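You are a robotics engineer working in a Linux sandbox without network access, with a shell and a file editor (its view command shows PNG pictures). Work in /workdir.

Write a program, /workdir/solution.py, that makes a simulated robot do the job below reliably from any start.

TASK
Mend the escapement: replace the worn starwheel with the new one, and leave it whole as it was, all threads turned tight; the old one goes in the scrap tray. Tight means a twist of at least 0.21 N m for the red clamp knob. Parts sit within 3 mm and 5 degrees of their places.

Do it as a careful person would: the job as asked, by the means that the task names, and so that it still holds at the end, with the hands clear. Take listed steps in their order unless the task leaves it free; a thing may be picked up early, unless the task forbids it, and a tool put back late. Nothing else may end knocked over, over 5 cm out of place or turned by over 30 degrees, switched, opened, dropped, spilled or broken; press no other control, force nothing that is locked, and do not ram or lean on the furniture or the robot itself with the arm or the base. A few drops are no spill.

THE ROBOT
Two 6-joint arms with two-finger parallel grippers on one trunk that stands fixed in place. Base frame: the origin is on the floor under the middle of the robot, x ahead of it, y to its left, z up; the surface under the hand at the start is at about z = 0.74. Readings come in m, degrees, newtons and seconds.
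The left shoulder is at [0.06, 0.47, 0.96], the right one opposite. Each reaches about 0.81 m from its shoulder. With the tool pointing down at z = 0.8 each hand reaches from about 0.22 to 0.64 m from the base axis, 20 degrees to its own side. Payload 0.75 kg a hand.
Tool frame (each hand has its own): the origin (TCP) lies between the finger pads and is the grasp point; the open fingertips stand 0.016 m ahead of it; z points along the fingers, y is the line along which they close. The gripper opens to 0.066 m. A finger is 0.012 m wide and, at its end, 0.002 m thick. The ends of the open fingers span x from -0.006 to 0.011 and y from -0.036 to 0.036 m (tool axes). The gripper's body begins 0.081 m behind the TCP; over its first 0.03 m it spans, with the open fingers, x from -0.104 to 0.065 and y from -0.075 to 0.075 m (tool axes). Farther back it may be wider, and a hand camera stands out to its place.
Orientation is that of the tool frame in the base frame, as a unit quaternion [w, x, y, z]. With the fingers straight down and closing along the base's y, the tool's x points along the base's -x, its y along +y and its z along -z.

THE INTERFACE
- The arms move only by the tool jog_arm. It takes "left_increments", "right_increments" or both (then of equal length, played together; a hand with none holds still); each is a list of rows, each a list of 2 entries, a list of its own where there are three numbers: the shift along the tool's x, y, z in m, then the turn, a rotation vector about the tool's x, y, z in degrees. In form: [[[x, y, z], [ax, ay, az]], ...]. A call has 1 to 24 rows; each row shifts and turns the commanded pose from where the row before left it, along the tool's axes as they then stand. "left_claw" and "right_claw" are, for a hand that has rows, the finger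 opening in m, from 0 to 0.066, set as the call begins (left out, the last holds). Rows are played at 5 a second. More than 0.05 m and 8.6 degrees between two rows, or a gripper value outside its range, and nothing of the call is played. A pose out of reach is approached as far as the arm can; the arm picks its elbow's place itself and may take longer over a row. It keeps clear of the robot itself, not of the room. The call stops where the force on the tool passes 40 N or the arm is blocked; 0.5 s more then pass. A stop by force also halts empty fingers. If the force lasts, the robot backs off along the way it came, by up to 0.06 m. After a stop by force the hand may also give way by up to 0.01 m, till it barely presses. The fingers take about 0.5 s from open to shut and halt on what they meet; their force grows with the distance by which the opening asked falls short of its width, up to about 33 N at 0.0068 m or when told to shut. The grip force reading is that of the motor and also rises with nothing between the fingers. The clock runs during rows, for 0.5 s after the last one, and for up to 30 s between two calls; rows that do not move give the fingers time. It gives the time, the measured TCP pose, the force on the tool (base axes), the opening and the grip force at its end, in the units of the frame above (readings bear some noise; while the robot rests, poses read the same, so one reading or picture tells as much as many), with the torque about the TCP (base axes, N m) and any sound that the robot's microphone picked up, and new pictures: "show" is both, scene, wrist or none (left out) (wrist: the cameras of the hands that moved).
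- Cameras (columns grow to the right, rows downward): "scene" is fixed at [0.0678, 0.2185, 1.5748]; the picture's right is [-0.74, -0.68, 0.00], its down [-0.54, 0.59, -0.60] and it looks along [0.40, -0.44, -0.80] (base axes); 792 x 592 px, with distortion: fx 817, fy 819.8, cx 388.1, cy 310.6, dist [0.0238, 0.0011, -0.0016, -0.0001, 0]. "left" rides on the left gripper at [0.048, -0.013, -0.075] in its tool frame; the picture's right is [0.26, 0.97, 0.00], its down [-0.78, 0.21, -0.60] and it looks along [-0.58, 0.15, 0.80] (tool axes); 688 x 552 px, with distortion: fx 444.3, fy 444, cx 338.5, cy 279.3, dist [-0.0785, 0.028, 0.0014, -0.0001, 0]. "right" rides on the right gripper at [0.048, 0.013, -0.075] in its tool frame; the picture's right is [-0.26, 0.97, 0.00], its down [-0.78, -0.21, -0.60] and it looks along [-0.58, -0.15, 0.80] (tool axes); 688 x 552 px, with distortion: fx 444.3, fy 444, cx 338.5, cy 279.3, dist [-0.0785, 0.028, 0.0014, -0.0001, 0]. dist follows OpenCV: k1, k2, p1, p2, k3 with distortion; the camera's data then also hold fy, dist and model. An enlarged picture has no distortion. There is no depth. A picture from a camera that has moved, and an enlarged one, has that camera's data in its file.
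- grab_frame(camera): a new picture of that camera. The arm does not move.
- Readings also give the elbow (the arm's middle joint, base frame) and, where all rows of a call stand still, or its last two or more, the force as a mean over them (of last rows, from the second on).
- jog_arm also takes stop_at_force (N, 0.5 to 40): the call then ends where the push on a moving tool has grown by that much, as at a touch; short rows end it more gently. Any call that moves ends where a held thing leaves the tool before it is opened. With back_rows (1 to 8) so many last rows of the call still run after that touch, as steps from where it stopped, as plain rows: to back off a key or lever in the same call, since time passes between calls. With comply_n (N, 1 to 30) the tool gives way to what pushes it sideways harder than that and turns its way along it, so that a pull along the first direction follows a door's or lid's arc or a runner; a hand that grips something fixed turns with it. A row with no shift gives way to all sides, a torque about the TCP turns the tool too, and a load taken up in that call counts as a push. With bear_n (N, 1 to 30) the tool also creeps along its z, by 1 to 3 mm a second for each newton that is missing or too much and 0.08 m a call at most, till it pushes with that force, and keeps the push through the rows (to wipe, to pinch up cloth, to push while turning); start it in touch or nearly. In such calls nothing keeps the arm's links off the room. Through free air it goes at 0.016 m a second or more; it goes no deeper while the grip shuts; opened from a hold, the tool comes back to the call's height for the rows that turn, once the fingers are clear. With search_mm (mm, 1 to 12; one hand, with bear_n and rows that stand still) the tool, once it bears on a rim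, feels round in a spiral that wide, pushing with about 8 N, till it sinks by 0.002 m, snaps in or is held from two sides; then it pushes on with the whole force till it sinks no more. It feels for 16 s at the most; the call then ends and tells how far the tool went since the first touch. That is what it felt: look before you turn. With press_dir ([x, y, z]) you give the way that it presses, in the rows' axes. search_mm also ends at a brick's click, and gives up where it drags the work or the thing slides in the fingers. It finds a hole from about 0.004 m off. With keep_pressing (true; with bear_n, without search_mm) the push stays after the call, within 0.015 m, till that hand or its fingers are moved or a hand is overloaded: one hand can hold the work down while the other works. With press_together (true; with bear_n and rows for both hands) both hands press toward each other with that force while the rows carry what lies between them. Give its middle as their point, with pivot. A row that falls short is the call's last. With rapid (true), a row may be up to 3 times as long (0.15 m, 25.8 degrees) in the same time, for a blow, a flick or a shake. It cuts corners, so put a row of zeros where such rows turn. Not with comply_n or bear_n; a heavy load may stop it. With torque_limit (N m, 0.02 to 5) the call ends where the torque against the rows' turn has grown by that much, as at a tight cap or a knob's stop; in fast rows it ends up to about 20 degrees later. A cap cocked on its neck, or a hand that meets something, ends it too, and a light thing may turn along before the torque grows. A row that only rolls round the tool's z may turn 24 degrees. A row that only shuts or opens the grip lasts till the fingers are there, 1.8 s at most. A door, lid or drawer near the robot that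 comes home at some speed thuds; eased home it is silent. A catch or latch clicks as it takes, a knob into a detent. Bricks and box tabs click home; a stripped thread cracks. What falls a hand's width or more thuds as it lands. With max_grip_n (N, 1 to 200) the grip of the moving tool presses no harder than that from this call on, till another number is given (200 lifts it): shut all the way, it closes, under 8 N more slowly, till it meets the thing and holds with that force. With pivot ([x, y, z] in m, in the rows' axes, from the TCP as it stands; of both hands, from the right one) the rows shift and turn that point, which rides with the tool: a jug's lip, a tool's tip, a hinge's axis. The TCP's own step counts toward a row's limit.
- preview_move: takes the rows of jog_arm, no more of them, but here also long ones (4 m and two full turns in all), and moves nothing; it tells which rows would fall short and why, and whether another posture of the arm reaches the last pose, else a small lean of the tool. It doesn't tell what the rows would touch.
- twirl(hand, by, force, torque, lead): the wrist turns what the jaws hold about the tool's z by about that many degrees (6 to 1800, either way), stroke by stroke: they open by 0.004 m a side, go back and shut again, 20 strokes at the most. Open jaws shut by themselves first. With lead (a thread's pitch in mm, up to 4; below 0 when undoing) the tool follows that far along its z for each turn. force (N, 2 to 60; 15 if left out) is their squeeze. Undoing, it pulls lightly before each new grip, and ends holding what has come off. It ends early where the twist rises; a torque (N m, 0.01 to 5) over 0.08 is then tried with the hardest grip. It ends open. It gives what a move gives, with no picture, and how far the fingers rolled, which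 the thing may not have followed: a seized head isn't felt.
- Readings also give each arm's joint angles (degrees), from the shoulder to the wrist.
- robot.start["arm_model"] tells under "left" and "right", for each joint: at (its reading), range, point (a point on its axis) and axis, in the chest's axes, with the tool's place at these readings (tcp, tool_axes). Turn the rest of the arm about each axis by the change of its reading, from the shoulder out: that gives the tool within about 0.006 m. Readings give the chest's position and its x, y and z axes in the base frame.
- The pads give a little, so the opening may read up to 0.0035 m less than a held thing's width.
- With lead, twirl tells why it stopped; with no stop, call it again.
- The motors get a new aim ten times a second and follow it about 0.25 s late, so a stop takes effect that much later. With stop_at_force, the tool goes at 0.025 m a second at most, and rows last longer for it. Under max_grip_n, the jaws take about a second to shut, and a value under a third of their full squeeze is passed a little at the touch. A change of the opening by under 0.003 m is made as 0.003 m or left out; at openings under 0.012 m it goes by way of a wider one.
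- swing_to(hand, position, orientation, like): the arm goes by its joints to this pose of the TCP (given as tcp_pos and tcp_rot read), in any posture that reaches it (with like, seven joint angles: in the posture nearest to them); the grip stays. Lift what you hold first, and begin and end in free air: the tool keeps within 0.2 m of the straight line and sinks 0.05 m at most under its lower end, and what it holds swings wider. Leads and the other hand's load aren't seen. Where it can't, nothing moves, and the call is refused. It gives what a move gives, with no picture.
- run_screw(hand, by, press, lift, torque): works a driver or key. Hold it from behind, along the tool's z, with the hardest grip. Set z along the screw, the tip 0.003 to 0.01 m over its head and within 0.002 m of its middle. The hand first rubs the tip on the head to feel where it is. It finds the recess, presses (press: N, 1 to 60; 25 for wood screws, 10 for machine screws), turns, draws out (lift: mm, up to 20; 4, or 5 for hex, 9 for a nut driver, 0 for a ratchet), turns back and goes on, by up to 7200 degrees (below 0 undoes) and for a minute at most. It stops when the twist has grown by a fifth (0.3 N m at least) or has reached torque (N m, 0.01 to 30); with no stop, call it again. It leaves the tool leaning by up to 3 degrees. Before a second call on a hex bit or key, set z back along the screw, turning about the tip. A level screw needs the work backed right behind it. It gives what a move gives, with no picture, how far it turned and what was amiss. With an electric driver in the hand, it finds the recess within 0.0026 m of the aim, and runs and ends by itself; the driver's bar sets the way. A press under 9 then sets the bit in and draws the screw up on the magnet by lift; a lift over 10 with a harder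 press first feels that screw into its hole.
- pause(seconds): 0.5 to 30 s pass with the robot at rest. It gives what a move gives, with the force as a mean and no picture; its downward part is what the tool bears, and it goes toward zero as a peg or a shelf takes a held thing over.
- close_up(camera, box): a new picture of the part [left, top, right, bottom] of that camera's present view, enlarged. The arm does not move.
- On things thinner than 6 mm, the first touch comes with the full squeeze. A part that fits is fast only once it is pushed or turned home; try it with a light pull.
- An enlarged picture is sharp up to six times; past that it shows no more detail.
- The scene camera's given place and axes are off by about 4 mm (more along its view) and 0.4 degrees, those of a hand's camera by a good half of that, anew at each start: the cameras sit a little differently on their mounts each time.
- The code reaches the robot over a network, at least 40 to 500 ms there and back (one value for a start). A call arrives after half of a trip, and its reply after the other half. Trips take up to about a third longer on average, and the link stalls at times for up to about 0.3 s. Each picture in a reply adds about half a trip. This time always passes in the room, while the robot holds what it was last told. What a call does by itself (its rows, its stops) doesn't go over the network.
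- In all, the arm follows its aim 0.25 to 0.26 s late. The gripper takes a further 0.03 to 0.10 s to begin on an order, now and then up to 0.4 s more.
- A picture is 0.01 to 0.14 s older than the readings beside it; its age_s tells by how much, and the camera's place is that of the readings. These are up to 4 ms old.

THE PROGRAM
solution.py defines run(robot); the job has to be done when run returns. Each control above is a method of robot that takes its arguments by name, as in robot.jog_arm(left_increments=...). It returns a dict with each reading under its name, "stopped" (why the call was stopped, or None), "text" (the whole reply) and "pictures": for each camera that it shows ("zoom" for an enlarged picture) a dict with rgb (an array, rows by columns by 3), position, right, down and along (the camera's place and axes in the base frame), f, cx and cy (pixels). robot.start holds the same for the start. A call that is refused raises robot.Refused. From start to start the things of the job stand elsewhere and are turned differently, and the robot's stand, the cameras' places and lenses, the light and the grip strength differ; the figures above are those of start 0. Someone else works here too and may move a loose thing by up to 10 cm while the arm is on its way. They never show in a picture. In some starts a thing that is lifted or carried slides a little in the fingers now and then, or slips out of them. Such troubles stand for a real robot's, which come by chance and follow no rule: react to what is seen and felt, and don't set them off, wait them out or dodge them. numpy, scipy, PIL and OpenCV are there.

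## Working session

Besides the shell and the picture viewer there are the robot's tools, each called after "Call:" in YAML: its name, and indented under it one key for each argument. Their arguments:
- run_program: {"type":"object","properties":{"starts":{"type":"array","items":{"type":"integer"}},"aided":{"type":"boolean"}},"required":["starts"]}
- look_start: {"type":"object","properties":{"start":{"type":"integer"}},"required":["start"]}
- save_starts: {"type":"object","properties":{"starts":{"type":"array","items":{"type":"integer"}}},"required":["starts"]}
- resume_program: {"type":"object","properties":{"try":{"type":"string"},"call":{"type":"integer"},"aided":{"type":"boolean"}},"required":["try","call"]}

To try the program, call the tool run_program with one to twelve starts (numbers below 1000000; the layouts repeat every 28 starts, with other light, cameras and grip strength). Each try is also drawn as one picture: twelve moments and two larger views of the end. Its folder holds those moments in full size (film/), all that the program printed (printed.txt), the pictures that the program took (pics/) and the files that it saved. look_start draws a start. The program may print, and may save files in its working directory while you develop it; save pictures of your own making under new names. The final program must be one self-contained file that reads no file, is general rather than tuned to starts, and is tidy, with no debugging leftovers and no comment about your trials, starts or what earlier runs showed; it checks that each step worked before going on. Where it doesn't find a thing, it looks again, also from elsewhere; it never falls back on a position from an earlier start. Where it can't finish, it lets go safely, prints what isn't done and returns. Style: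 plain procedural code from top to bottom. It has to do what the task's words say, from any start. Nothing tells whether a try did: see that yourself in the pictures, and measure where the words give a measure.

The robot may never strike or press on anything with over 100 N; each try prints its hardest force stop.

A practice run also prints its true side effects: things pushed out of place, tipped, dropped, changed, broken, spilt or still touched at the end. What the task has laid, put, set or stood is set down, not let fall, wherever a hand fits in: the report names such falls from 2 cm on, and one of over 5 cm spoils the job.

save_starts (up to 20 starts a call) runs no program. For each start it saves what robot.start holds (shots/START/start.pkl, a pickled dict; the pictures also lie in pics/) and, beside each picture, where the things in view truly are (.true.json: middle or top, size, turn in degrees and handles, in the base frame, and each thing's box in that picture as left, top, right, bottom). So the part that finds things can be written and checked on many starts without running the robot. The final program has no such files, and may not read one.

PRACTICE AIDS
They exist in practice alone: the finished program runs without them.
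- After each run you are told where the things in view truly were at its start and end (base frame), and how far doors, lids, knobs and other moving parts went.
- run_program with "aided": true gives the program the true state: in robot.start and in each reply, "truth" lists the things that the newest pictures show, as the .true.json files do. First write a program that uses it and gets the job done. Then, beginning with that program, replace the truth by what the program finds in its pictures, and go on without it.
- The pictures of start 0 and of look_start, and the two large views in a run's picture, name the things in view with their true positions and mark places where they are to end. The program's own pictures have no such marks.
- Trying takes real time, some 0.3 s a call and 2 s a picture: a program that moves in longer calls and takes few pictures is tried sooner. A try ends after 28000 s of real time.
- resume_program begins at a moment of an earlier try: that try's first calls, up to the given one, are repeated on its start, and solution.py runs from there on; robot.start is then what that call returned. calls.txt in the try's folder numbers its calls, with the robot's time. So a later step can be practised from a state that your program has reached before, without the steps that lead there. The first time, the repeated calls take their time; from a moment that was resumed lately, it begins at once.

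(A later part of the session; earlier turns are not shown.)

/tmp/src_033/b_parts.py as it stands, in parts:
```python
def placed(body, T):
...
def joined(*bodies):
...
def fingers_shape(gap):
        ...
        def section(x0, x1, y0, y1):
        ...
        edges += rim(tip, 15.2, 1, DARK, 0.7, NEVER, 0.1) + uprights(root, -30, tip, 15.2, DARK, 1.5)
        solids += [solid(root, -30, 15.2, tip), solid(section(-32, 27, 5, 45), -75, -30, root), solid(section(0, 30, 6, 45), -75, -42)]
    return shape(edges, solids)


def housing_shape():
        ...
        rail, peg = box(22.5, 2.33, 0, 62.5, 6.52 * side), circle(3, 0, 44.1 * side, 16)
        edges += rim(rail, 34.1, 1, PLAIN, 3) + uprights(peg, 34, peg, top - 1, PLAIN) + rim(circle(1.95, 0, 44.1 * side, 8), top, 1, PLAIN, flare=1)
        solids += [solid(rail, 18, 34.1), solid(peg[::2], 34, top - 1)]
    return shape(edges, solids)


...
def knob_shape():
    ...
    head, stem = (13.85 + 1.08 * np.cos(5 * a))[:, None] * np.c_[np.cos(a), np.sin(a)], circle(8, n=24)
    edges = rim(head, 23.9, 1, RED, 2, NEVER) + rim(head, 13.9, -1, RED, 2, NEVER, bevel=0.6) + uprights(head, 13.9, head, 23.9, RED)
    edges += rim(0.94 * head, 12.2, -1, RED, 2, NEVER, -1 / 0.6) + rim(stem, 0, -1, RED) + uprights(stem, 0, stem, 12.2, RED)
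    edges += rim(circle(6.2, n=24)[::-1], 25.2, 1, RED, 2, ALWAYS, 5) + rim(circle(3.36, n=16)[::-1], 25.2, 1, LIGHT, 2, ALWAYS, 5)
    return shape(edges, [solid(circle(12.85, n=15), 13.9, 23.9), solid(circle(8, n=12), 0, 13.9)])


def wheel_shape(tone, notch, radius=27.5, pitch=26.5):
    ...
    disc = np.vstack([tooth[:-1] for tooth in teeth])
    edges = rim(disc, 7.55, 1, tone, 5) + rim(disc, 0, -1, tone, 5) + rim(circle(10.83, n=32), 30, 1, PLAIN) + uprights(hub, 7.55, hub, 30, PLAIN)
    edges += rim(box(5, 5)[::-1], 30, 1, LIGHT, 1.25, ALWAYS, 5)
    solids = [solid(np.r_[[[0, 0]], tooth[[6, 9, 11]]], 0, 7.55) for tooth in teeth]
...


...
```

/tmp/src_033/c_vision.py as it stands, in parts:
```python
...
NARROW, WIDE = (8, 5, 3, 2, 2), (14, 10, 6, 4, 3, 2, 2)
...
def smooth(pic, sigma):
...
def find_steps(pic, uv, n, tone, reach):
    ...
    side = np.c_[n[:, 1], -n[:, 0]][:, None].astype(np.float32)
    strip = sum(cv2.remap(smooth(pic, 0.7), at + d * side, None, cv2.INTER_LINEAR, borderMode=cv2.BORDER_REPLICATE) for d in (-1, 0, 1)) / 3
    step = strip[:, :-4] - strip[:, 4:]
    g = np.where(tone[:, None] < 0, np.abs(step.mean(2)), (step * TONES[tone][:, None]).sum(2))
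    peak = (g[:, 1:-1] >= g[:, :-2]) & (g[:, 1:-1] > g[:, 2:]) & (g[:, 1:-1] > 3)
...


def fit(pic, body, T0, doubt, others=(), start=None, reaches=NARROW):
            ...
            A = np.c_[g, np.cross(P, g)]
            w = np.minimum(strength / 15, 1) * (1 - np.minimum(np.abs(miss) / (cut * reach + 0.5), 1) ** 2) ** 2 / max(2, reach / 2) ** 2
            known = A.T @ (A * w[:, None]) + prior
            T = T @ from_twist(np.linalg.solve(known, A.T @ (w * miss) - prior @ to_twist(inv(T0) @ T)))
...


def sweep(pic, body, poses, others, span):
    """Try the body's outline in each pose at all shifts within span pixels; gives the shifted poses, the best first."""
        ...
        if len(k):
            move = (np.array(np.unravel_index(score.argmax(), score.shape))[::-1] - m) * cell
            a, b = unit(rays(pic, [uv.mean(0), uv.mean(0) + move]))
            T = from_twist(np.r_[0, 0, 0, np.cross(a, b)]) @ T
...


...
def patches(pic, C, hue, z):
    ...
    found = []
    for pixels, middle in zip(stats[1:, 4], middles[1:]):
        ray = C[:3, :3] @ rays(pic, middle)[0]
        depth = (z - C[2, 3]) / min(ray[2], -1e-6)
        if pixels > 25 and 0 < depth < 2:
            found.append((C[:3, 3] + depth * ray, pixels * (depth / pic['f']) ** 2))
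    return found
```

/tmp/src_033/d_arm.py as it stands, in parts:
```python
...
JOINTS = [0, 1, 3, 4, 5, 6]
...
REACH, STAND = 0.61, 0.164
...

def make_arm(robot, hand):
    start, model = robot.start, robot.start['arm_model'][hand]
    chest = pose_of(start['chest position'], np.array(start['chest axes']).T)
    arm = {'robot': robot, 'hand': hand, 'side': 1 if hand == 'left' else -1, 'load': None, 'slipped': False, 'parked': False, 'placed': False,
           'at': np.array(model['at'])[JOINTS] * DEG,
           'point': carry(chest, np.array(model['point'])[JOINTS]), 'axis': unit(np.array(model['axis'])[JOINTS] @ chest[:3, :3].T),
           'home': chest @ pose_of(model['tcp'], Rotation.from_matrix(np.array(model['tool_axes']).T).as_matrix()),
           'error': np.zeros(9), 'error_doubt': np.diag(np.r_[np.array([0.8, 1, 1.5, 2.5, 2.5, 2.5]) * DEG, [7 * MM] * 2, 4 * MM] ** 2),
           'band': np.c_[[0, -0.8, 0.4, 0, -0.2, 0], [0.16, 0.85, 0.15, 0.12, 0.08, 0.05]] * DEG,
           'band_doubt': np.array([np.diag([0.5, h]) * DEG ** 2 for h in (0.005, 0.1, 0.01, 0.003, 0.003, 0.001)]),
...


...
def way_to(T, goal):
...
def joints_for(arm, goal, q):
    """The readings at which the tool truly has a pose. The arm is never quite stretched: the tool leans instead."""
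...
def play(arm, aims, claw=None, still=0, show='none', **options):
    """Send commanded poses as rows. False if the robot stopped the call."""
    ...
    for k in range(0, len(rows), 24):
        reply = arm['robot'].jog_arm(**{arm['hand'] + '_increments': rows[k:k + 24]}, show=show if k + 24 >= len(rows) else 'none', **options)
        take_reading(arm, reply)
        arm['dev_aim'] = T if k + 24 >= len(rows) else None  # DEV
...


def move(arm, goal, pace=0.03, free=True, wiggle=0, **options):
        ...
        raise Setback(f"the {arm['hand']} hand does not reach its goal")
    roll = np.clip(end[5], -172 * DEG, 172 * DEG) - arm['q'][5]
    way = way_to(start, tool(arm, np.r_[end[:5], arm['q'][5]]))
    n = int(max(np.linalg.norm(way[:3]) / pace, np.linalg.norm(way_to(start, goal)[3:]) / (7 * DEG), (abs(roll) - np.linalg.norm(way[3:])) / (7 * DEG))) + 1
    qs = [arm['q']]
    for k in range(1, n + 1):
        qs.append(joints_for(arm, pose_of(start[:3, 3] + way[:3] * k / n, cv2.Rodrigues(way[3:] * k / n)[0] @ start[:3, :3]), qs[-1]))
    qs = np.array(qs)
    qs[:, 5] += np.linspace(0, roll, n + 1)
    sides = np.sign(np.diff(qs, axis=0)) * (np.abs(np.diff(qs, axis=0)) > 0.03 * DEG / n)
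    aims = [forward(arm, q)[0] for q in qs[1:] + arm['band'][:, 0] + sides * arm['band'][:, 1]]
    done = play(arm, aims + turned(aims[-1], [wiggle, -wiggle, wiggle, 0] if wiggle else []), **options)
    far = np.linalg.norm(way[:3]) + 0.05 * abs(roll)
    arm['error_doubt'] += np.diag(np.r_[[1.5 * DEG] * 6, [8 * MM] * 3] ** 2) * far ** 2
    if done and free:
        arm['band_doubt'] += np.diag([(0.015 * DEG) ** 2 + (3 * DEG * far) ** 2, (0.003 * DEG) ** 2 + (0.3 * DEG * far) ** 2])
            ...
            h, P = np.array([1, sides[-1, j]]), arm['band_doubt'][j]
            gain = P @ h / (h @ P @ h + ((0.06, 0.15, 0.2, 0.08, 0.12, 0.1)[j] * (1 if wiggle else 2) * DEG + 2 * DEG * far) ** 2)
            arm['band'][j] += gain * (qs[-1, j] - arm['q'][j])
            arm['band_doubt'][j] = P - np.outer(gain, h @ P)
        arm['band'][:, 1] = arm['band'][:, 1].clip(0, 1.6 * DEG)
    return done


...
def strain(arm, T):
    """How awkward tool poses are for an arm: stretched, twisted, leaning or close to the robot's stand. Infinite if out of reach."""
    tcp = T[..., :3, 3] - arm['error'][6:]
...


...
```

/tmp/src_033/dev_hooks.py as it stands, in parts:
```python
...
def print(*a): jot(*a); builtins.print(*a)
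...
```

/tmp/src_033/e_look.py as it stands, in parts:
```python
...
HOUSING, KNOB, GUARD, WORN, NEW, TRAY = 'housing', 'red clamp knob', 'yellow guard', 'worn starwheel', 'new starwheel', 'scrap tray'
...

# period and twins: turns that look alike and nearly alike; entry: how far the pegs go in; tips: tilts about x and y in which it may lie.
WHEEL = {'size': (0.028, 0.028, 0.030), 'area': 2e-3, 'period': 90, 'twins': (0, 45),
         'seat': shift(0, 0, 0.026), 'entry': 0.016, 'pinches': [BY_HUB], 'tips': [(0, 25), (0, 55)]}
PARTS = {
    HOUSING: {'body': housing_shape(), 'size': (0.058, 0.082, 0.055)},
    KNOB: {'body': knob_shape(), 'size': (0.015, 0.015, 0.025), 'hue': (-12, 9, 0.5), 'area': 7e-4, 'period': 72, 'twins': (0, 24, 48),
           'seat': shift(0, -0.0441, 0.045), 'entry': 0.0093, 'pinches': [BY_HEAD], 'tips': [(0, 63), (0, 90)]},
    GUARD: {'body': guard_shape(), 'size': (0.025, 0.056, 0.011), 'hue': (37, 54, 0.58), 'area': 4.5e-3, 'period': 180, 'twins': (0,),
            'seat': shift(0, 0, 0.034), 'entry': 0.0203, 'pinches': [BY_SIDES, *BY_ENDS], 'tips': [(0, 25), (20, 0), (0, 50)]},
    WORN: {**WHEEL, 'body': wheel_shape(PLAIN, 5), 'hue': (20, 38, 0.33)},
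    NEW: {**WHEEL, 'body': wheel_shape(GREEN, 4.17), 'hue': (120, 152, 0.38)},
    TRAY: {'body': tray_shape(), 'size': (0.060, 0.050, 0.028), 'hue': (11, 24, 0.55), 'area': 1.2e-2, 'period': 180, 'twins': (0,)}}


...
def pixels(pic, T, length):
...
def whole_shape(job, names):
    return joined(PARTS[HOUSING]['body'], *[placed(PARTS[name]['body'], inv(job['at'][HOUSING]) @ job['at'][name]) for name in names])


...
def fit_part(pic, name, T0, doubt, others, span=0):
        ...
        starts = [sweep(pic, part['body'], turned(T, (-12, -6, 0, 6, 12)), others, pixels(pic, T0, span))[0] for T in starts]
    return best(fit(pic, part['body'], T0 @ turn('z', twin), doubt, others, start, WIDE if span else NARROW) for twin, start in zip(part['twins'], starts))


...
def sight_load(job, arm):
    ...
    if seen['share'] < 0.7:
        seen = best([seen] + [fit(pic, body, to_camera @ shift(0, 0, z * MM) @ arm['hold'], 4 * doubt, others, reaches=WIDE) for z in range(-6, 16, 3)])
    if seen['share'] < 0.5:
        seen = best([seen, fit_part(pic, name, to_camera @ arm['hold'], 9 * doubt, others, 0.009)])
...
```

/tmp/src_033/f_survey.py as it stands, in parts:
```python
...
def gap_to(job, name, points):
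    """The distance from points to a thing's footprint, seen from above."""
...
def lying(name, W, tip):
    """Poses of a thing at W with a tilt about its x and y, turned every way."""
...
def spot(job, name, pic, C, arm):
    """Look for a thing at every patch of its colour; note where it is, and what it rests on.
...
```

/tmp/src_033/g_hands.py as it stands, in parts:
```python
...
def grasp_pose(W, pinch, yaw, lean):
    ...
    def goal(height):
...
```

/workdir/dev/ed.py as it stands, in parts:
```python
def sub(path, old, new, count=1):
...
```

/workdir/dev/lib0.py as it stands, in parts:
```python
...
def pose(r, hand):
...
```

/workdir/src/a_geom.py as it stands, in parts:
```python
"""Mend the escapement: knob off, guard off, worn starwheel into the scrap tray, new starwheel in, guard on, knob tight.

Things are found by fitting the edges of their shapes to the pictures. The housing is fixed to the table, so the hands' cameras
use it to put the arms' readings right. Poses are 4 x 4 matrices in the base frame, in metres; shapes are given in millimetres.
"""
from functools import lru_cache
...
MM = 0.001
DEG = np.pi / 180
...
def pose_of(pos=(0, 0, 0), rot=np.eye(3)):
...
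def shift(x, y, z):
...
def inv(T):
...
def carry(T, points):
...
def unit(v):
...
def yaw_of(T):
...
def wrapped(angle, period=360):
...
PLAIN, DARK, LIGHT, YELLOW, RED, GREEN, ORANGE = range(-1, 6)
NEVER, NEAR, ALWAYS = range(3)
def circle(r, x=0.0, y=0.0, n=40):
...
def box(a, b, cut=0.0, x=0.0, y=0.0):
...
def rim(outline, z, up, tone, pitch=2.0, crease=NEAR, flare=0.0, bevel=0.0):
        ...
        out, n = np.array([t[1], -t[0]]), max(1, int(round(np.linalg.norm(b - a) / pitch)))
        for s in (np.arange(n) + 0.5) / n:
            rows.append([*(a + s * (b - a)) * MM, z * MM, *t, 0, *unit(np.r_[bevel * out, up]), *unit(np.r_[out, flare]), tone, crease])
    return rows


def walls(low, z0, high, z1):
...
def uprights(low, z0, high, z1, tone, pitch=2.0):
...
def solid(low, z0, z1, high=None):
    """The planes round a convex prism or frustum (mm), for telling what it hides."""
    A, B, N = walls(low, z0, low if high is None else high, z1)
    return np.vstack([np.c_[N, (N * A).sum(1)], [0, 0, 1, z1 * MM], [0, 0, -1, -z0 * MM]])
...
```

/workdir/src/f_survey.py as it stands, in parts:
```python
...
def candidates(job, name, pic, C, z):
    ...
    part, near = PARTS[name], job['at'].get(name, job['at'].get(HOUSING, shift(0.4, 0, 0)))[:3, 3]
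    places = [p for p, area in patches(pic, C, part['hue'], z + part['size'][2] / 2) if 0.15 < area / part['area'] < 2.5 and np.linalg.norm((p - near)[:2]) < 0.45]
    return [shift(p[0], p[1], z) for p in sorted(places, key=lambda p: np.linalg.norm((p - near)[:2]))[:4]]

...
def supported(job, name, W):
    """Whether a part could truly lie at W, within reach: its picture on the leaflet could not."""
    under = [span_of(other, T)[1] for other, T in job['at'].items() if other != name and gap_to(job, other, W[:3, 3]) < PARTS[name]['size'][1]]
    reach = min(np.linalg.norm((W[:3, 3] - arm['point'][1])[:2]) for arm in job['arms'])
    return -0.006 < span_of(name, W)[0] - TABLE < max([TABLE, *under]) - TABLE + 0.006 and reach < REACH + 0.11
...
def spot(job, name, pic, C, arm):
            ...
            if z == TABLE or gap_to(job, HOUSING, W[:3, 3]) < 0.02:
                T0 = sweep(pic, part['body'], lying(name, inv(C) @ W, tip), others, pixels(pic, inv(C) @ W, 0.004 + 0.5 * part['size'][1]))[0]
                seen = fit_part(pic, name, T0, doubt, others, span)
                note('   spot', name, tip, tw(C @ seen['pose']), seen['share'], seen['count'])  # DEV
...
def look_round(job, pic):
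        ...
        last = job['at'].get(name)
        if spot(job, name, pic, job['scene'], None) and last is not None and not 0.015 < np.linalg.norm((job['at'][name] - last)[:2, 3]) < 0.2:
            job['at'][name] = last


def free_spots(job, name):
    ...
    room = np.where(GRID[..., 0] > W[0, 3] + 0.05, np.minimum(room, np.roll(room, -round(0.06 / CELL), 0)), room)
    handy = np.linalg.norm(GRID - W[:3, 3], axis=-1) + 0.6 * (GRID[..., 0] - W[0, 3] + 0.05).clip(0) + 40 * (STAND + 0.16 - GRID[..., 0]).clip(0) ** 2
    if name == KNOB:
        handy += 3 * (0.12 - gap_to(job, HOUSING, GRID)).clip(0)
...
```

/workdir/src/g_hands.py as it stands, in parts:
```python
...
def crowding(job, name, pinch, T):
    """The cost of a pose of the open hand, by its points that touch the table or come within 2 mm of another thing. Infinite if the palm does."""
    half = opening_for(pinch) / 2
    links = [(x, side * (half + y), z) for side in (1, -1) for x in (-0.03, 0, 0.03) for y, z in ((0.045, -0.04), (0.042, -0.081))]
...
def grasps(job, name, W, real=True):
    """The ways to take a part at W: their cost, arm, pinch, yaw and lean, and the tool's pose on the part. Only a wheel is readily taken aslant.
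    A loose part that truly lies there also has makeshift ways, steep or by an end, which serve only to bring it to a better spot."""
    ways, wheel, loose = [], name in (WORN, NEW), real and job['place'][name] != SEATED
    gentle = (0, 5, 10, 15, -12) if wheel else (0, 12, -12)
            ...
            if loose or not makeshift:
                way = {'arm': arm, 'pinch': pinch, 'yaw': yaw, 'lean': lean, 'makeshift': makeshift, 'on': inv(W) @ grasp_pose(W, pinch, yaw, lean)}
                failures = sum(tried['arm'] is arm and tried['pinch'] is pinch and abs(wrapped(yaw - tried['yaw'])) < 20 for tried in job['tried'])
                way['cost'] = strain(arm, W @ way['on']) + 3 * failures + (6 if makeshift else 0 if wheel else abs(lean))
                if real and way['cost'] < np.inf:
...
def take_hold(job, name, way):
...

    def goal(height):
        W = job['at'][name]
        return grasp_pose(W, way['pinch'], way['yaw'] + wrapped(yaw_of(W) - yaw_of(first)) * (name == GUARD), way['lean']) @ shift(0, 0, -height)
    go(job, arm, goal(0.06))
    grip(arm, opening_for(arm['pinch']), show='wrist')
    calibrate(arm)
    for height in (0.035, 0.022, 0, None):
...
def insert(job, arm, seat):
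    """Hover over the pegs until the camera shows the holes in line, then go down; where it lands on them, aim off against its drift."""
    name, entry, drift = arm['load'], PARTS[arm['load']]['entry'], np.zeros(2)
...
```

```bash
cd /workdir && cp -r src /tmp/src_pre_wrap && python - <<'E'
exec(open('dev/ed.py').read())
sub('a_geom.py','A, B, N = walls(low, z0, low if high is None else high, z1)','A, _, N = walls(low, z0, low if high is None else high, z1)')
sub('c_vision.py','move = (np.array(np.unravel_index','offset = (np.array(np.unravel_index')
sub('c_vision.py','uv.mean(0) + move]','uv.mean(0) + offset]')
sub('c_vision.py','''    for pixels, middle in zip''','''    for count, middle in zip''')
sub('c_vision.py','if pixels > 25 and','if count > 25 and')
sub('c_vision.py','ray, pixels * (depth','ray, count * (depth')

sub('a_geom.py','''"""Mend the escapement: knob off, guard off, worn starwheel into the scrap tray, new starwheel in, guard on, knob tight.

Things are found by fitting the edges of their shapes to the pictures. The housing is fixed to the table, so the hands' cameras
use it to put the arms' readings right. Poses are 4 x 4 matrices in the base frame, in metres; shapes are given in millimetres.
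''','''"""Mend the escapement: knob off, guard off, worn starwheel into the scrap tray, new starwheel in, guard on, knob tight.

Things are found by fitting the edges of their shapes to the pictures. The housing is fixed to the table, so the hands' cameras
use it to put the arms' readings right. Poses are 4 x 4 matrices in metres; shapes are given in millimetres.
''')
sub('a_geom.py','''        for s in (np.arange(n) + 0.5) / n:
            rows.append([*(a + s * (b - a)) * MM, z * MM, *t, 0, *unit(np.r_[bevel * out, up]), *unit(np.r_[out, flare]), tone, crease])
''','''        faces = [*unit(np.r_[bevel * out, up]), *unit(np.r_[out, flare])]
        rows += [[*(a + s * (b - a)) * MM, z * MM, *t, 0, *faces, tone, crease] for s in (np.arange(n) + 0.5) / n]
''')
sub('b_parts.py','''solid(section(-32, 27, 5, 45), -75, -30, root), solid(section(0, 30, 6, 45), -75, -42)]''',
 '''solid(section(-32, 27, 5, 45), -75, -30, root),
                   solid(section(0, 30, 6, 45), -75, -42)]''')
sub('b_parts.py','''uprights(peg, 34, peg, top - 1, PLAIN) + rim(circle(1.95''','''uprights(peg, 34, peg, top - 1, PLAIN)
        edges += rim(circle(1.95''')
sub('b_parts.py','''bevel=0.6) + uprights(head, 13.9, head, 23.9, RED)
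    edges += rim(0.94 * head, 12.2, -1, RED, 2, NEVER, -1 / 0.6) + rim(stem, 0''','''bevel=0.6)
    edges += uprights(head, 13.9, head, 23.9, RED) + rim(0.94 * head, 12.2, -1, RED, 2, NEVER, -1 / 0.6)
    edges += rim(stem, 0''')
sub('b_parts.py','''30, 1, PLAIN) + uprights(hub, 7.55, hub, 30, PLAIN)
    edges += rim(box(5, 5)''','''30, 1, PLAIN)
    edges += uprights(hub, 7.55, hub, 30, PLAIN) + rim(box(5, 5)''')
sub('c_vision.py','''    strip = sum(cv2.remap(smooth(pic, 0.7), at + d * side, None, cv2.INTER_LINEAR, borderMode=cv2.BORDER_REPLICATE) for d in (-1, 0, 1)) / 3
''','''    strip = sum(cv2.remap(smooth(pic, 0.7), at + d * side, None, cv2.INTER_LINEAR, borderMode=cv2.BORDER_REPLICATE)
                for d in (-1, 0, 1)) / 3
''')
sub('c_vision.py','''            w = np.minimum(strength / 15, 1) * (1 - np.minimum(np.abs(miss) / (cut * reach + 0.5), 1) ** 2) ** 2 / max(2, reach / 2) ** 2
''','''            trust = (1 - np.minimum(np.abs(miss) / (cut * reach + 0.5), 1) ** 2) ** 2
            w = np.minimum(strength / 15, 1) * trust / max(2, reach / 2) ** 2
''')
sub('d_arm.py','''else -1, 'load': None, 'slipped': False, 'parked': False, 'placed': False,
           'at': np.array(model['at'])[JOINTS] * DEG,
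           'point': carry(chest, np.array(model['point'])[JOINTS]), 'axis': unit(''','''else -1,
           'load': None, 'slipped': False, 'parked': False, 'placed': False,
           'at': np.array(model['at'])[JOINTS] * DEG,
           'point': carry(chest, np.array(model['point'])[JOINTS]),
           'axis': unit(''')
sub('d_arm.py',''''error': np.zeros(9), 'error_doubt':''',''''error': np.zeros(9),
           'error_doubt':''')
sub('d_arm.py','''        reply = arm['robot'].jog_arm(**{arm['hand'] + '_increments': rows[k:k + 24]}, show=show if k + 24 >= len(rows) else 'none', **options)
''','''        options[arm['hand'] + '_increments'] = rows[k:k + 24]
        reply = arm['robot'].jog_arm(show=show if k + 24 >= len(rows) else 'none', **options)
''')
sub('d_arm.py','''    roll = np.clip(end[5], -172 * DEG, 172 * DEG) - arm['q'][5]''','''    spin = np.clip(end[5], -172 * DEG, 172 * DEG) - arm['q'][5]''')
sub('d_arm.py','''    n = int(max(np.linalg.norm(way[:3]) / pace, np.linalg.norm(way_to(start, goal)[3:]) / (7 * DEG), (abs(roll) - np.linalg.norm(way[3:])) / (7 * DEG))) + 1
''','''    turning = max(np.linalg.norm(way_to(start, goal)[3:]), abs(spin) - np.linalg.norm(way[3:]))
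    n = int(max(np.linalg.norm(way[:3]) / pace, turning / (7 * DEG))) + 1
''')
sub('d_arm.py','''        qs.append(joints_for(arm, pose_of(start[:3, 3] + way[:3] * k / n, cv2.Rodrigues(way[3:] * k / n)[0] @ start[:3, :3]), qs[-1]))
''','''        via = pose_of(start[:3, 3] + way[:3] * k / n, cv2.Rodrigues(way[3:] * k / n)[0] @ start[:3, :3])
        qs.append(joints_for(arm, via, qs[-1]))
''')
sub('d_arm.py','np.linspace(0, roll, n + 1)','np.linspace(0, spin, n + 1)')
sub('d_arm.py','0.05 * abs(roll)','0.05 * abs(spin)')
sub('d_arm.py','    done = play(arm, aims','    arrived = play(arm, aims')
sub('d_arm.py','if done and free:','if arrived and free:')
sub('d_arm.py','    return done\n','    return arrived\n')
sub('d_arm.py','''            gain = P @ h / (h @ P @ h + ((0.06, 0.15, 0.2, 0.08, 0.12, 0.1)[j] * (1 if wiggle else 2) * DEG + 2 * DEG * far) ** 2)
''','''            scatter = (0.06, 0.15, 0.2, 0.08, 0.12, 0.1)[j] * (1 if wiggle else 2) * DEG + 2 * DEG * far
            gain = P @ h / (h @ P @ h + scatter ** 2)
''')
sub('d_arm.py','''stretched, twisted, leaning or close to the robot's stand. Infinite if out of reach."""''','''stretched, twisted, leaning or near the robot's stand. Infinite if out of reach."""''')
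sub('d_arm.py','''def make_arm(robot, hand):
''','''def make_arm(robot, hand):
    """An arm's state. error: what its joints and its position read wrong; band: each joint's sag and friction;
    mount: the camera's pose on the tool; each with its doubt (covariance). aim: the commanded pose."""
''')
sub('e_look.py','''# period and twins: turns that look alike and nearly alike; entry: how far the pegs go in; tips: tilts about x and y in which it may lie.
''','''# size: half the length and width, and the height; hue: from, to, least saturation; area: as seen from above;
# period and twins: turns that look alike and nearly alike; seat: its pose on the housing; entry: how far the pegs go in;
# tips: tilts about x and y in which it may lie.
''')
sub('e_look.py',''''area': 7e-4, 'period': 72, 'twins': (0, 24, 48),
           'seat': shift(0, -0.0441, 0.045), 'entry': 0.0093, 'pinches\'''',''''area': 7e-4,
           'period': 72, 'twins': (0, 24, 48), 'seat': shift(0, -0.0441, 0.045), 'entry': 0.0093,
           'pinches\'''')
sub('e_look.py',''''area': 4.5e-3, 'period': 180, 'twins': (0,),
            'seat': shift(0, 0, 0.034), 'entry': 0.0203, 'pinches\'''',''''area': 4.5e-3,
            'period': 180, 'twins': (0,), 'seat': shift(0, 0, 0.034), 'entry': 0.0203,
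            'pinches\'''')
sub('e_look.py',''''area': 1.2e-2, 'period': 180''',''''area': 1.2e-2,
           'period': 180''')
sub('e_look.py','''    return joined(PARTS[HOUSING]['body'], *[placed(PARTS[name]['body'], inv(job['at'][HOUSING]) @ job['at'][name]) for name in names])
''','''    parts = [placed(PARTS[name]['body'], inv(job['at'][HOUSING]) @ job['at'][name]) for name in names]
    return joined(PARTS[HOUSING]['body'], *parts)
''')
sub('e_look.py','''start, WIDE if span else NARROW) for twin, start in''','''start, WIDE if span else NARROW)
                for twin, start in''')
sub('e_look.py','''others, reaches=WIDE) for z in range(-6, 16, 3)])''','''others, reaches=WIDE)
                              for z in range(-6, 16, 3)])''')
sub('f_survey.py','''part['size'][2] / 2) if 0.15 < area''','''part['size'][2] / 2)
              if 0.15 < area''')
sub('f_survey.py','''for other, T in job['at'].items() if other != name and gap_to(job, other, W[:3, 3]) < PARTS''','''for other, T in job['at'].items()
             if other != name and gap_to(job, other, W[:3, 3]) < PARTS''')
sub('f_survey.py','''                T0 = sweep(pic, part['body'], lying(name, inv(C) @ W, tip), others, pixels(pic, inv(C) @ W, 0.004 + 0.5 * part['size'][1]))[0]
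''','''                T = inv(C) @ W
                T0 = sweep(pic, part['body'], lying(name, T, tip), others, pixels(pic, T, 0.004 + 0.5 * part['size'][1]))[0]
''')
sub('f_survey.py','''        if spot(job, name, pic, job['scene'], None) and last is not None and not 0.015 < np.linalg.norm((job['at'][name] - last)[:2, 3]) < 0.2:
            job['at'][name] = last
''','''        if spot(job, name, pic, job['scene'], None) and last is not None:
            if not 0.015 < np.linalg.norm((job['at'][name] - last)[:2, 3]) < 0.2:
                job['at'][name] = last
''')
sub('f_survey.py','''+ 0.05).clip(0) + 40 * (STAND''','''+ 0.05).clip(0)
    handy += 40 * (STAND''')
sub('g_hands.py','''by its points that touch the table or come within 2 mm of another thing. Infinite if the palm does."""''','''by its points that touch the table or come within 2 mm of another thing.
    Infinite if the palm does."""''')
sub('g_hands.py','''and the tool's pose on the part. Only a wheel is readily taken aslant.
    A loose part that truly lies there also has makeshift ways, steep or by an end, which serve only to bring it to a better spot."""''','''and the tool's pose on the part.
    Only a wheel is readily taken aslant. A loose part that truly lies there also has makeshift ways, steep or by an end,
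    which serve only to bring it to a better spot."""''')
sub('g_hands.py',''''makeshift': makeshift, 'on': inv(W)''',''''makeshift': makeshift,
                       'on': inv(W)''')
sub('g_hands.py','''tried['yaw'])) < 20 for tried in''','''tried['yaw'])) < 20
                               for tried in''')
sub('g_hands.py','''    def goal(height):
        W = job['at'][name]
        return grasp_pose(W, way['pinch'], way['yaw'] + wrapped(yaw_of(W) - yaw_of(first)) * (name == GUARD), way['lean']) @ shift(0, 0, -height)
''','''    def goal(height):
        W = job['at'][name]
        yaw = way['yaw'] + wrapped(yaw_of(W) - yaw_of(first)) * (name == GUARD)
        return grasp_pose(W, way['pinch'], yaw, way['lean']) @ shift(0, 0, -height)

''')
sub('g_hands.py','''then go down; where it lands on them, aim off against its drift."""''','''then go down.
    Where the part lands on the pegs, try again, aiming off against its drift."""''')
E
awk 'length>128 && !/# DEV$/ {print FILENAME":"FNR": "$0}' src/[a-z]_*.py | cut -c5-
```

```text
a_geom.py:83: TONES = np.array([[-1 / 3, -1 / 3, -1 / 3], [1 / 3, 1 / 3, 1 / 3], [0.5, 0.5, -1], [1, -1, 0], [-1, 1, 0], [1, 0, -1]], np.float32)
a_geom.py:123:     return rim(outline, z1, 1, tone, pitch) + rim(outline, z0, -1, tone, pitch) + uprights(outline, z0, outline, z1, tone, pitch)
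b_parts.py:31:     edges += rim(circle(28.95, n=60)[::-1], 34, 1, PLAIN, 3) + rim(shaft, 42, 1, PLAIN, 1.6) + uprights(shaft, 34, shaft, 42, PLAIN)
b_parts.py:55:     edges += rim(circle(6.2, n=24)[::-1], 25.2, 1, RED, 2, ALWAYS, 5) + rim(circle(3.36, n=16)[::-1], 25.2, 1, LIGHT, 2, ALWAYS, 5)
c_vision.py:85:     """Pull a body's pose (camera frame) onto the picture's edges. doubt: the guess's covariance along and about the body's axes.
d_arm.py:189:     """How awkward tool poses are for an arm: stretched, twisted, leaning or near the robot's stand. Infinite if out of reach."""
e_look.py:6: HOUSING, KNOB, GUARD, WORN, NEW, TRAY = 'housing', 'red clamp knob', 'yellow guard', 'worn starwheel', 'new starwheel', 'scrap tray'
e_look.py:9: # A pinch: a point of the part, the place on the pads that takes it, the width there, and the hand's yaws unless the part is round.
e_look.py:109:         swept = sweep(pic, body, turned(T0, (-4, 0, 4)), others, pixels(pic, T0, 0.005 + 3 * np.sqrt(np.trace(doubt[:2, :2]))))[0]
e_look.py:139:     seen = fit(pic, PARTS[name]['body'], inv(C) @ W, doubt, others) if pegged else fit_part(pic, name, inv(C) @ W, doubt, others)
g_hands.py:22:     links = [(x, side * (half + y), z) for side in (1, -1) for x in (-0.03, 0, 0.03) for y, z in ((0.045, -0.04), (0.042, -0.081))]
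g_hands.py:29:             near |= np.any([(P @ planes[:, :3].T < planes[:, 3] + 0.002).all(1) for planes in PARTS[other]['body']['solids']], 0)
h_task.py:57:     """Until its thread has caught, the knob is pressed lightly on the stud; z is the hand's height when it last rested there."""
```

```bash
cd /workdir && python - <<'E'
import glob,numpy as np
def load(d):
    g={}
    exec(''.join(l for f in sorted(glob.glob(d+'/[a-z]_*.py')) for l in open(f) if not l.rstrip().endswith('# DEV')),g); return g
a,b=load('/tmp/src_pre_wrap'),load('/workdir/src')
for n in a['PARTS']:
    A,B=a['PARTS'][n],b['PARTS'][n]
    print(n,np.array_equal(A['body']['edges'],B['body']['edges']),all(np.array_equal(x,y) for x,y in zip(A['body']['solids'],B['body']['solids'])),{k:str(v) for k,v in A.items() if k!='body'}=={k:str(v) for k,v in B.items() if k!='body'})
print(np.array_equal(a['fingers_shape'](.04)['edges'],b['fingers_shape'](.04)['edges']),len(a['fingers_shape'](.04)['solids']),len(b['fingers_shape'](.04)['solids']))
E
python dev/build.py
```

```text
housing True True True
red clamp knob True True True
yellow guard True True True
worn starwheel True True True
new starwheel True True True
scrap tray True True True
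True 6 6
1511 lines
```

Call:
run_program:
  starts: [136,137,138,139]
  aided: true

```text
start 136: the program ran to its end; ended at 538 s after 329 calls; force stops 0; side effects: none; picture: runs/034_start136/film.png
truly, at the start (base frame, m): new starwheel middle [0.432, 0.117, 0.755], turned 150.0 degrees; yellow guard middle [0.34, -0.03, 0.779], turned -90.0 degrees; red clamp knob middle [0.34, -0.074, 0.797], turned -90.0 degrees; worn starwheel middle [0.34, -0.03, 0.781], turned -90.0 degrees; scrap top [0.342, -0.261, 0.744], turned -65.0 degrees; scrap tray middle [0.342, -0.261, 0.754], turned -65.0 degrees; leaflet middle [0.658, -0.162, 0.873], turned -100.0 degrees; blue gripper unit middle [0.429, -0.515, 0.765], turned 98.0 degrees
truly, at the end (base frame, m): new starwheel middle [0.34, -0.03, 0.781], turned 90.0 degrees; yellow guard middle [0.34, -0.031, 0.779], turned -90.0 degrees; red clamp knob middle [0.34, -0.074, 0.797], turned -64.0 degrees; worn starwheel middle [0.344, -0.259, 0.759], turned -110.0 degrees; scrap top [0.342, -0.261, 0.744], turned -65.0 degrees; scrap tray middle [0.342, -0.261, 0.754], turned -65.0 degrees; blue gripper unit middle [0.429, -0.515, 0.765], turned 98.0 degrees; black star knob middle [0.52, -0.515, 0.75], turned -90.0 degrees
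The red clamp knob was turned tight with 0.41 N m.
The escapement is mended.

start 137: the program ran to its end; ended at 625 s after 312 calls; force stops 0; side effects: none; picture: runs/034_start137/film.png
truly, at the start (base frame, m): new starwheel middle [0.246, 0.109, 0.755], turned -126.0 degrees; yellow guard middle [0.34, 0.02, 0.779], turned -90.0 degrees; red clamp knob middle [0.34, -0.024, 0.797], turned -90.0 degrees; worn starwheel middle [0.34, 0.02, 0.781], turned -90.0 degrees; scrap top [0.434, -0.184, 0.744], turned -80.0 degrees; scrap tray middle [0.434, -0.184, 0.754], turned -80.0 degrees; leaflet middle [0.646, -0.096, 0.873], turned -101.0 degrees
truly, at the end (base frame, m): new starwheel middle [0.34, 0.02, 0.781], turned 180.0 degrees; yellow guard middle [0.34, 0.021, 0.779], turned -90.0 degrees; red clamp knob middle [0.34, -0.024, 0.797], turned -45.0 degrees; worn starwheel middle [0.44, -0.183, 0.759], turned -110.0 degrees; scrap top [0.435, -0.184, 0.744], turned -80.0 degrees; blue gripper unit middle [0.429, -0.465, 0.765], turned 98.0 degrees; scrap tray middle [0.435, -0.184, 0.754], turned -80.0 degrees; blue gripper unit middle [0.431, -0.565, 0.765], turned -82.0 degrees; black star knob middle [0.52, -0.465, 0.75], turned -90.0 degrees; red clamp bar middle [0.52, -0.56, 0.746], turned -95.0 degrees
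The red clamp knob was turned tight with 0.38 N m.
The escapement is mended.

start 138: the program ran to its end; ended at 574 s after 341 calls; force stops 0; side effects: none; picture: runs/034_start138/film.png
truly, at the start (base frame, m): new starwheel middle [0.357, 0.146, 0.755], turned 87.0 degrees; yellow guard middle [0.34, -0.03, 0.779], turned -90.0 degrees; red clamp knob middle [0.34, -0.074, 0.797], turned -90.0 degrees; worn starwheel middle [0.34, -0.03, 0.781], turned -90.0 degrees; scrap top [0.37, -0.219, 0.744], turned -77.0 degrees; scrap tray middle [0.37, -0.219, 0.754], turned -77.0 degrees; leaflet middle [0.627, -0.178, 0.873], turned -82.0 degrees
truly, at the end (base frame, m): new starwheel middle [0.34, -0.03, 0.781], turned 90.0 degrees; yellow guard middle [0.34, -0.029, 0.779], turned -90.0 degrees; red clamp knob middle [0.34, -0.074, 0.797], turned -62.0 degrees; worn starwheel middle [0.375, -0.218, 0.759], turned -106.0 degrees; scrap top [0.37, -0.219, 0.744], turned -77.0 degrees; scrap tray middle [0.37, -0.219, 0.754], turned -77.0 degrees; blue gripper unit middle [0.429, -0.515, 0.765], turned 98.0 degrees; blue gripper unit middle [0.431, -0.615, 0.765], turned -82.0 degrees; black star knob middle [0.52, -0.515, 0.75], turned -90.0 degrees; leaflet middle [0.627, -0.178, 0.873], turned -82.0 degrees
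The red clamp knob was turned tight with 0.40 N m.
The escapement is mended.

start 139: the program ran to its end; ended at 646 s after 381 calls; force stops 0; side effects: none; picture: runs/034_start139/film.png
truly, at the start (base frame, m): new starwheel middle [0.551, 0.061, 0.755], turned 156.0 degrees; yellow guard middle [0.44, -0.03, 0.779], turned -90.0 degrees; red clamp knob middle [0.44, -0.074, 0.797], turned -90.0 degrees; worn starwheel middle [0.44, -0.03, 0.781], turned -90.0 degrees; scrap top [0.5, -0.207, 0.744], turned -61.0 degrees; scrap tray middle [0.5, -0.207, 0.754], turned -61.0 degrees
truly, at the end (base frame, m): new starwheel middle [0.44, -0.03, 0.781], turned 180.0 degrees; yellow guard middle [0.441, -0.03, 0.779], turned -90.0 degrees; red clamp knob middle [0.44, -0.074, 0.797], turned -92.0 degrees; worn starwheel middle [0.502, -0.208, 0.759], turned -105.0 degrees; scrap top [0.5, -0.207, 0.744], turned -61.0 degrees; scrap tray middle [0.5, -0.207, 0.754], turned -61.0 degrees; blue gripper unit middle [0.529, -0.515, 0.765], turned 98.0 degrees
Trying again: something slipped out of the right hand.
Trying again: the red clamp knob is not where it was.
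The red clamp knob was turned tight with 0.40 N m.
The escapement is mended.
```

```bash
cd /workdir && python dev/brief.py 034; grep -E "^=====|PLAN|Trying|!!" runs/034_start139/notes.txt | cut -c1-200; python dev/build.py final; sed -n 1,30p solution.py; grep -n "^# ---" solution.py
```

```text
034_start136 stops 3 hovers 7 jumps 1 mount 0.883 TIGHT 0.41 0.192 BAD []
034_start137 stops 3 hovers 5 jumps 1 mount 0.906 TIGHT 0.38 -0.072 BAD []
034_start138 stops 3 hovers 6 jumps 2 mount 0.906 TIGHT 0.4 -0.13 BAD []
034_start139 stops 3 hovers 5 jumps 2 mount 0.849 TIGHT 0.4 -0.162 BAD [('434.6', 'red clamp knob')]
      !! 331.5 right stopped in row 3 (right hand): the held thing left the tool; the commanded pose is now the measured one [] | ===== yellow guard held call 200 housing:437,
      Trying again: something slipped out of the right hand. | ===== yellow guard held call 200 housing:437,
      Trying again: the red clamp knob is not where it was. | PLAN red clamp knob on the housing right 30.0
PLAN red clamp knob on the table right 45.0 0 0 0.1 [ 390.   -230.    740.      0.      0.     -0.11]
===== red clamp knob held call 70 housing:437,-26,740,-0 yellow:437,-26,774,-0 worn:437,-26,766,-0 new:548,62,740,66 scrap:497,-208,740,119
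===== red clamp knob on the table call 80 housing:437,-26,740,-0 yellow:437,-26,774,-0 worn:437,-26,766,-0 new:548,62,740,66 scrap:497,-208,740,119 red:390,-228,740,-15
PLAN yellow guard on the table right 89.889 0 0 3.8 [320.   -30.   740.     0.     0.    -0.11]
===== yellow guard held call 97 housing:437,-26,740,-0 worn:437,-26,766,-0 new:548,62,740,66 scrap:497,-208,740,119 red:390,-228,740,-15
===== yellow guard on the table call 107 housing:437,-26,740,-0 worn:437,-26,766,-0 new:548,62,740,66 scrap:497,-208,740,119 red:390,-228,740,-15 yellow:320,-27,740,1
PLAN worn starwheel in the tray right 45.0 5 0 0.7 [ 496.54 -207.55  744.      0.      0.    119.22]
===== worn starwheel held call 127 housing:437,-26,740,-0 new:548,62,740,66 scrap:497,-208,740,119 red:390,-228,740,-15 yellow:320,-27,740,1
===== worn starwheel in the tray call 140 housing:437,-26,740,-0 new:548,62,740,66 scrap:496,-203,740,119 red:390,-228,740,-15 yellow:320,-27,740,1 worn:498,-203,744,-15
PLAN new starwheel on the housing left -60.0 15 0 6.2 [437.39 -26.22 766.     0.     0.    -0.11]
===== new starwheel held call 164 housing:437,-26,740,-0 scrap:496,-203,740,119 red:390,-228,740,-15 yellow:320,-27,740,1 worn:498,-203,744,-15
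===== new starwheel in call 180 housing:437,-26,740,-0 scrap:496,-203,740,119 red:390,-228,740,-15 yellow:320,-27,740,1 worn:498,-203,744,-15
===== new starwheel on the housing call 182 housing:437,-26,740,-0 scrap:496,-203,740,119 red:390,-228,740,-15 yellow:320,-27,740,1 worn:498,-203,744,-15 new:437,-26,766,90
PLAN yellow guard on the housing right 90.583 0 0 1.1 [437.39 -26.22 774.     0.     0.    -0.11]
===== yellow guard held call 200 housing:437,-26,740,-0 scrap:496,-203,740,119 red:390,-228,740,-15 worn:498,-203,744,-15 new:437,-26,766,90
   !! 331.5 right stopped in row 3 (right hand): the held thing left the tool; the commanded pose is now the measured one []
Trying again: something slipped out of the right hand.
===== setback call 201 housing:437,-26,740,-0 scrap:496,-203,740,119 red:390,-228,740,-15 worn:498,-203,744,-15 new:437,-26,766,90
===== recovered call 211 housing:437,-26,740,-0 scrap:496,-203,740,119 red:390,-228,740,-15 worn:498,-203,744,-15 new:437,-26,766,90 yellow:315,-29,740,-4
PLAN yellow guard on the housing right 85.723 0 0 0.9 [437.39 -26.22 774.     0.     0.    -0.11]
===== yellow guard held call 231 housing:437,-26,740,-0 scrap:496,-203,740,119 red:390,-228,740,-15 worn:498,-203,744,-15 new:437,-26,766,90
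===== yellow guard in call 256 housing:437,-26,740,-0 scrap:496,-203,740,119 red:390,-228,740,-15 worn:498,-203,744,-15 new:437,-26,766,90
===== yellow guard on the housing call 258 housing:437,-26,740,-0 scrap:496,-203,740,119 red:390,-228,740,-15 worn:498,-203,744,-15 new:437,-26,766,90 yellow:438,-27,774,0
PLAN red clamp knob on the housing right 30.0 0 0 0.2 [437.31 -70.32 785.     0.     0.    -0.11]
Trying again: the red clamp knob is not where it was.
===== setback call 266 housing:437,-26,740,-0 scrap:496,-203,740,119 red:390,-227,740,-15 worn:498,-203,744,-15 new:437,-26,766,90 yellow:438,-27,774,0
===== recovered call 275 housing:437,-26,740,-0 scrap:496,-203,740,119 red:373,-180,741,-13 worn:498,-203,744,-15 new:437,-26,766,90 yellow:438,-27,774,0
PLAN red clamp knob on the housing right 60.0 0 0 1.0 [437.31 -70.32 785.     0.     0.    -0.11]
===== red clamp knob held call 290 housing:437,-26,740,-0 scrap:496,-203,740,119 worn:498,-203,744,-15 new:437,-26,766,90 yellow:438,-27,774,0
===== red clamp knob in call 309 housing:437,-26,740,-0 scrap:496,-203,740,119 worn:498,-203,744,-15 new:437,-26,766,90 yellow:438,-27,774,0
   !! 621.2 right stopped in row 20 (right hand): the torque grew by the amount asked; the commanded pose is now the measured one []
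===== red clamp knob on the housing call 375 housing:437,-26,740,-0 scrap:496,-203,740,119 worn:498,-203,744,-15 new:437,-26,766,90 yellow:438,-27,774,0 red:437,-71,785,-3
1429 lines
"""Mend the escapement: knob off, guard off, worn starwheel into the scrap tray, new starwheel in, guard on, knob tight.

Things are found by fitting the edges of their shapes to the pictures. The housing is fixed to the table, so the hands' cameras
use it to put the arms' readings right. Poses are 4 x 4 matrices in metres; shapes are given in millimetres.
"""
from functools import lru_cache
from itertools import chain, product

import numpy as np
import cv2
from scipy.spatial.transform import Rotation

MM = 0.001
DEG = np.pi / 180

# ---------------------------------------------------------------- poses


def pose_of(pos=(0, 0, 0), rot=np.eye(3)):
    T = np.eye(4)
    T[:3, :3], T[:3, 3] = rot, pos
    return T


def turn(axis, degrees):
    return from_twist(np.eye(6)[3 + 'xyz'.index(axis)] * degrees * DEG)


def shift(x, y, z):
    return pose_of((x, y, z))
16:# ---------------------------------------------------------------- poses
80:# ---------------------------------------------------------------- shapes
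211:# ---------------------------------------------------------------- pictures
363:# ---------------------------------------------------------------- arms
573:# ---------------------------------------------------------------- sighting things
737:# ---------------------------------------------------------------- getting about and finding things
977:# ---------------------------------------------------------------- handling
1195:# ---------------------------------------------------------------- the job
```

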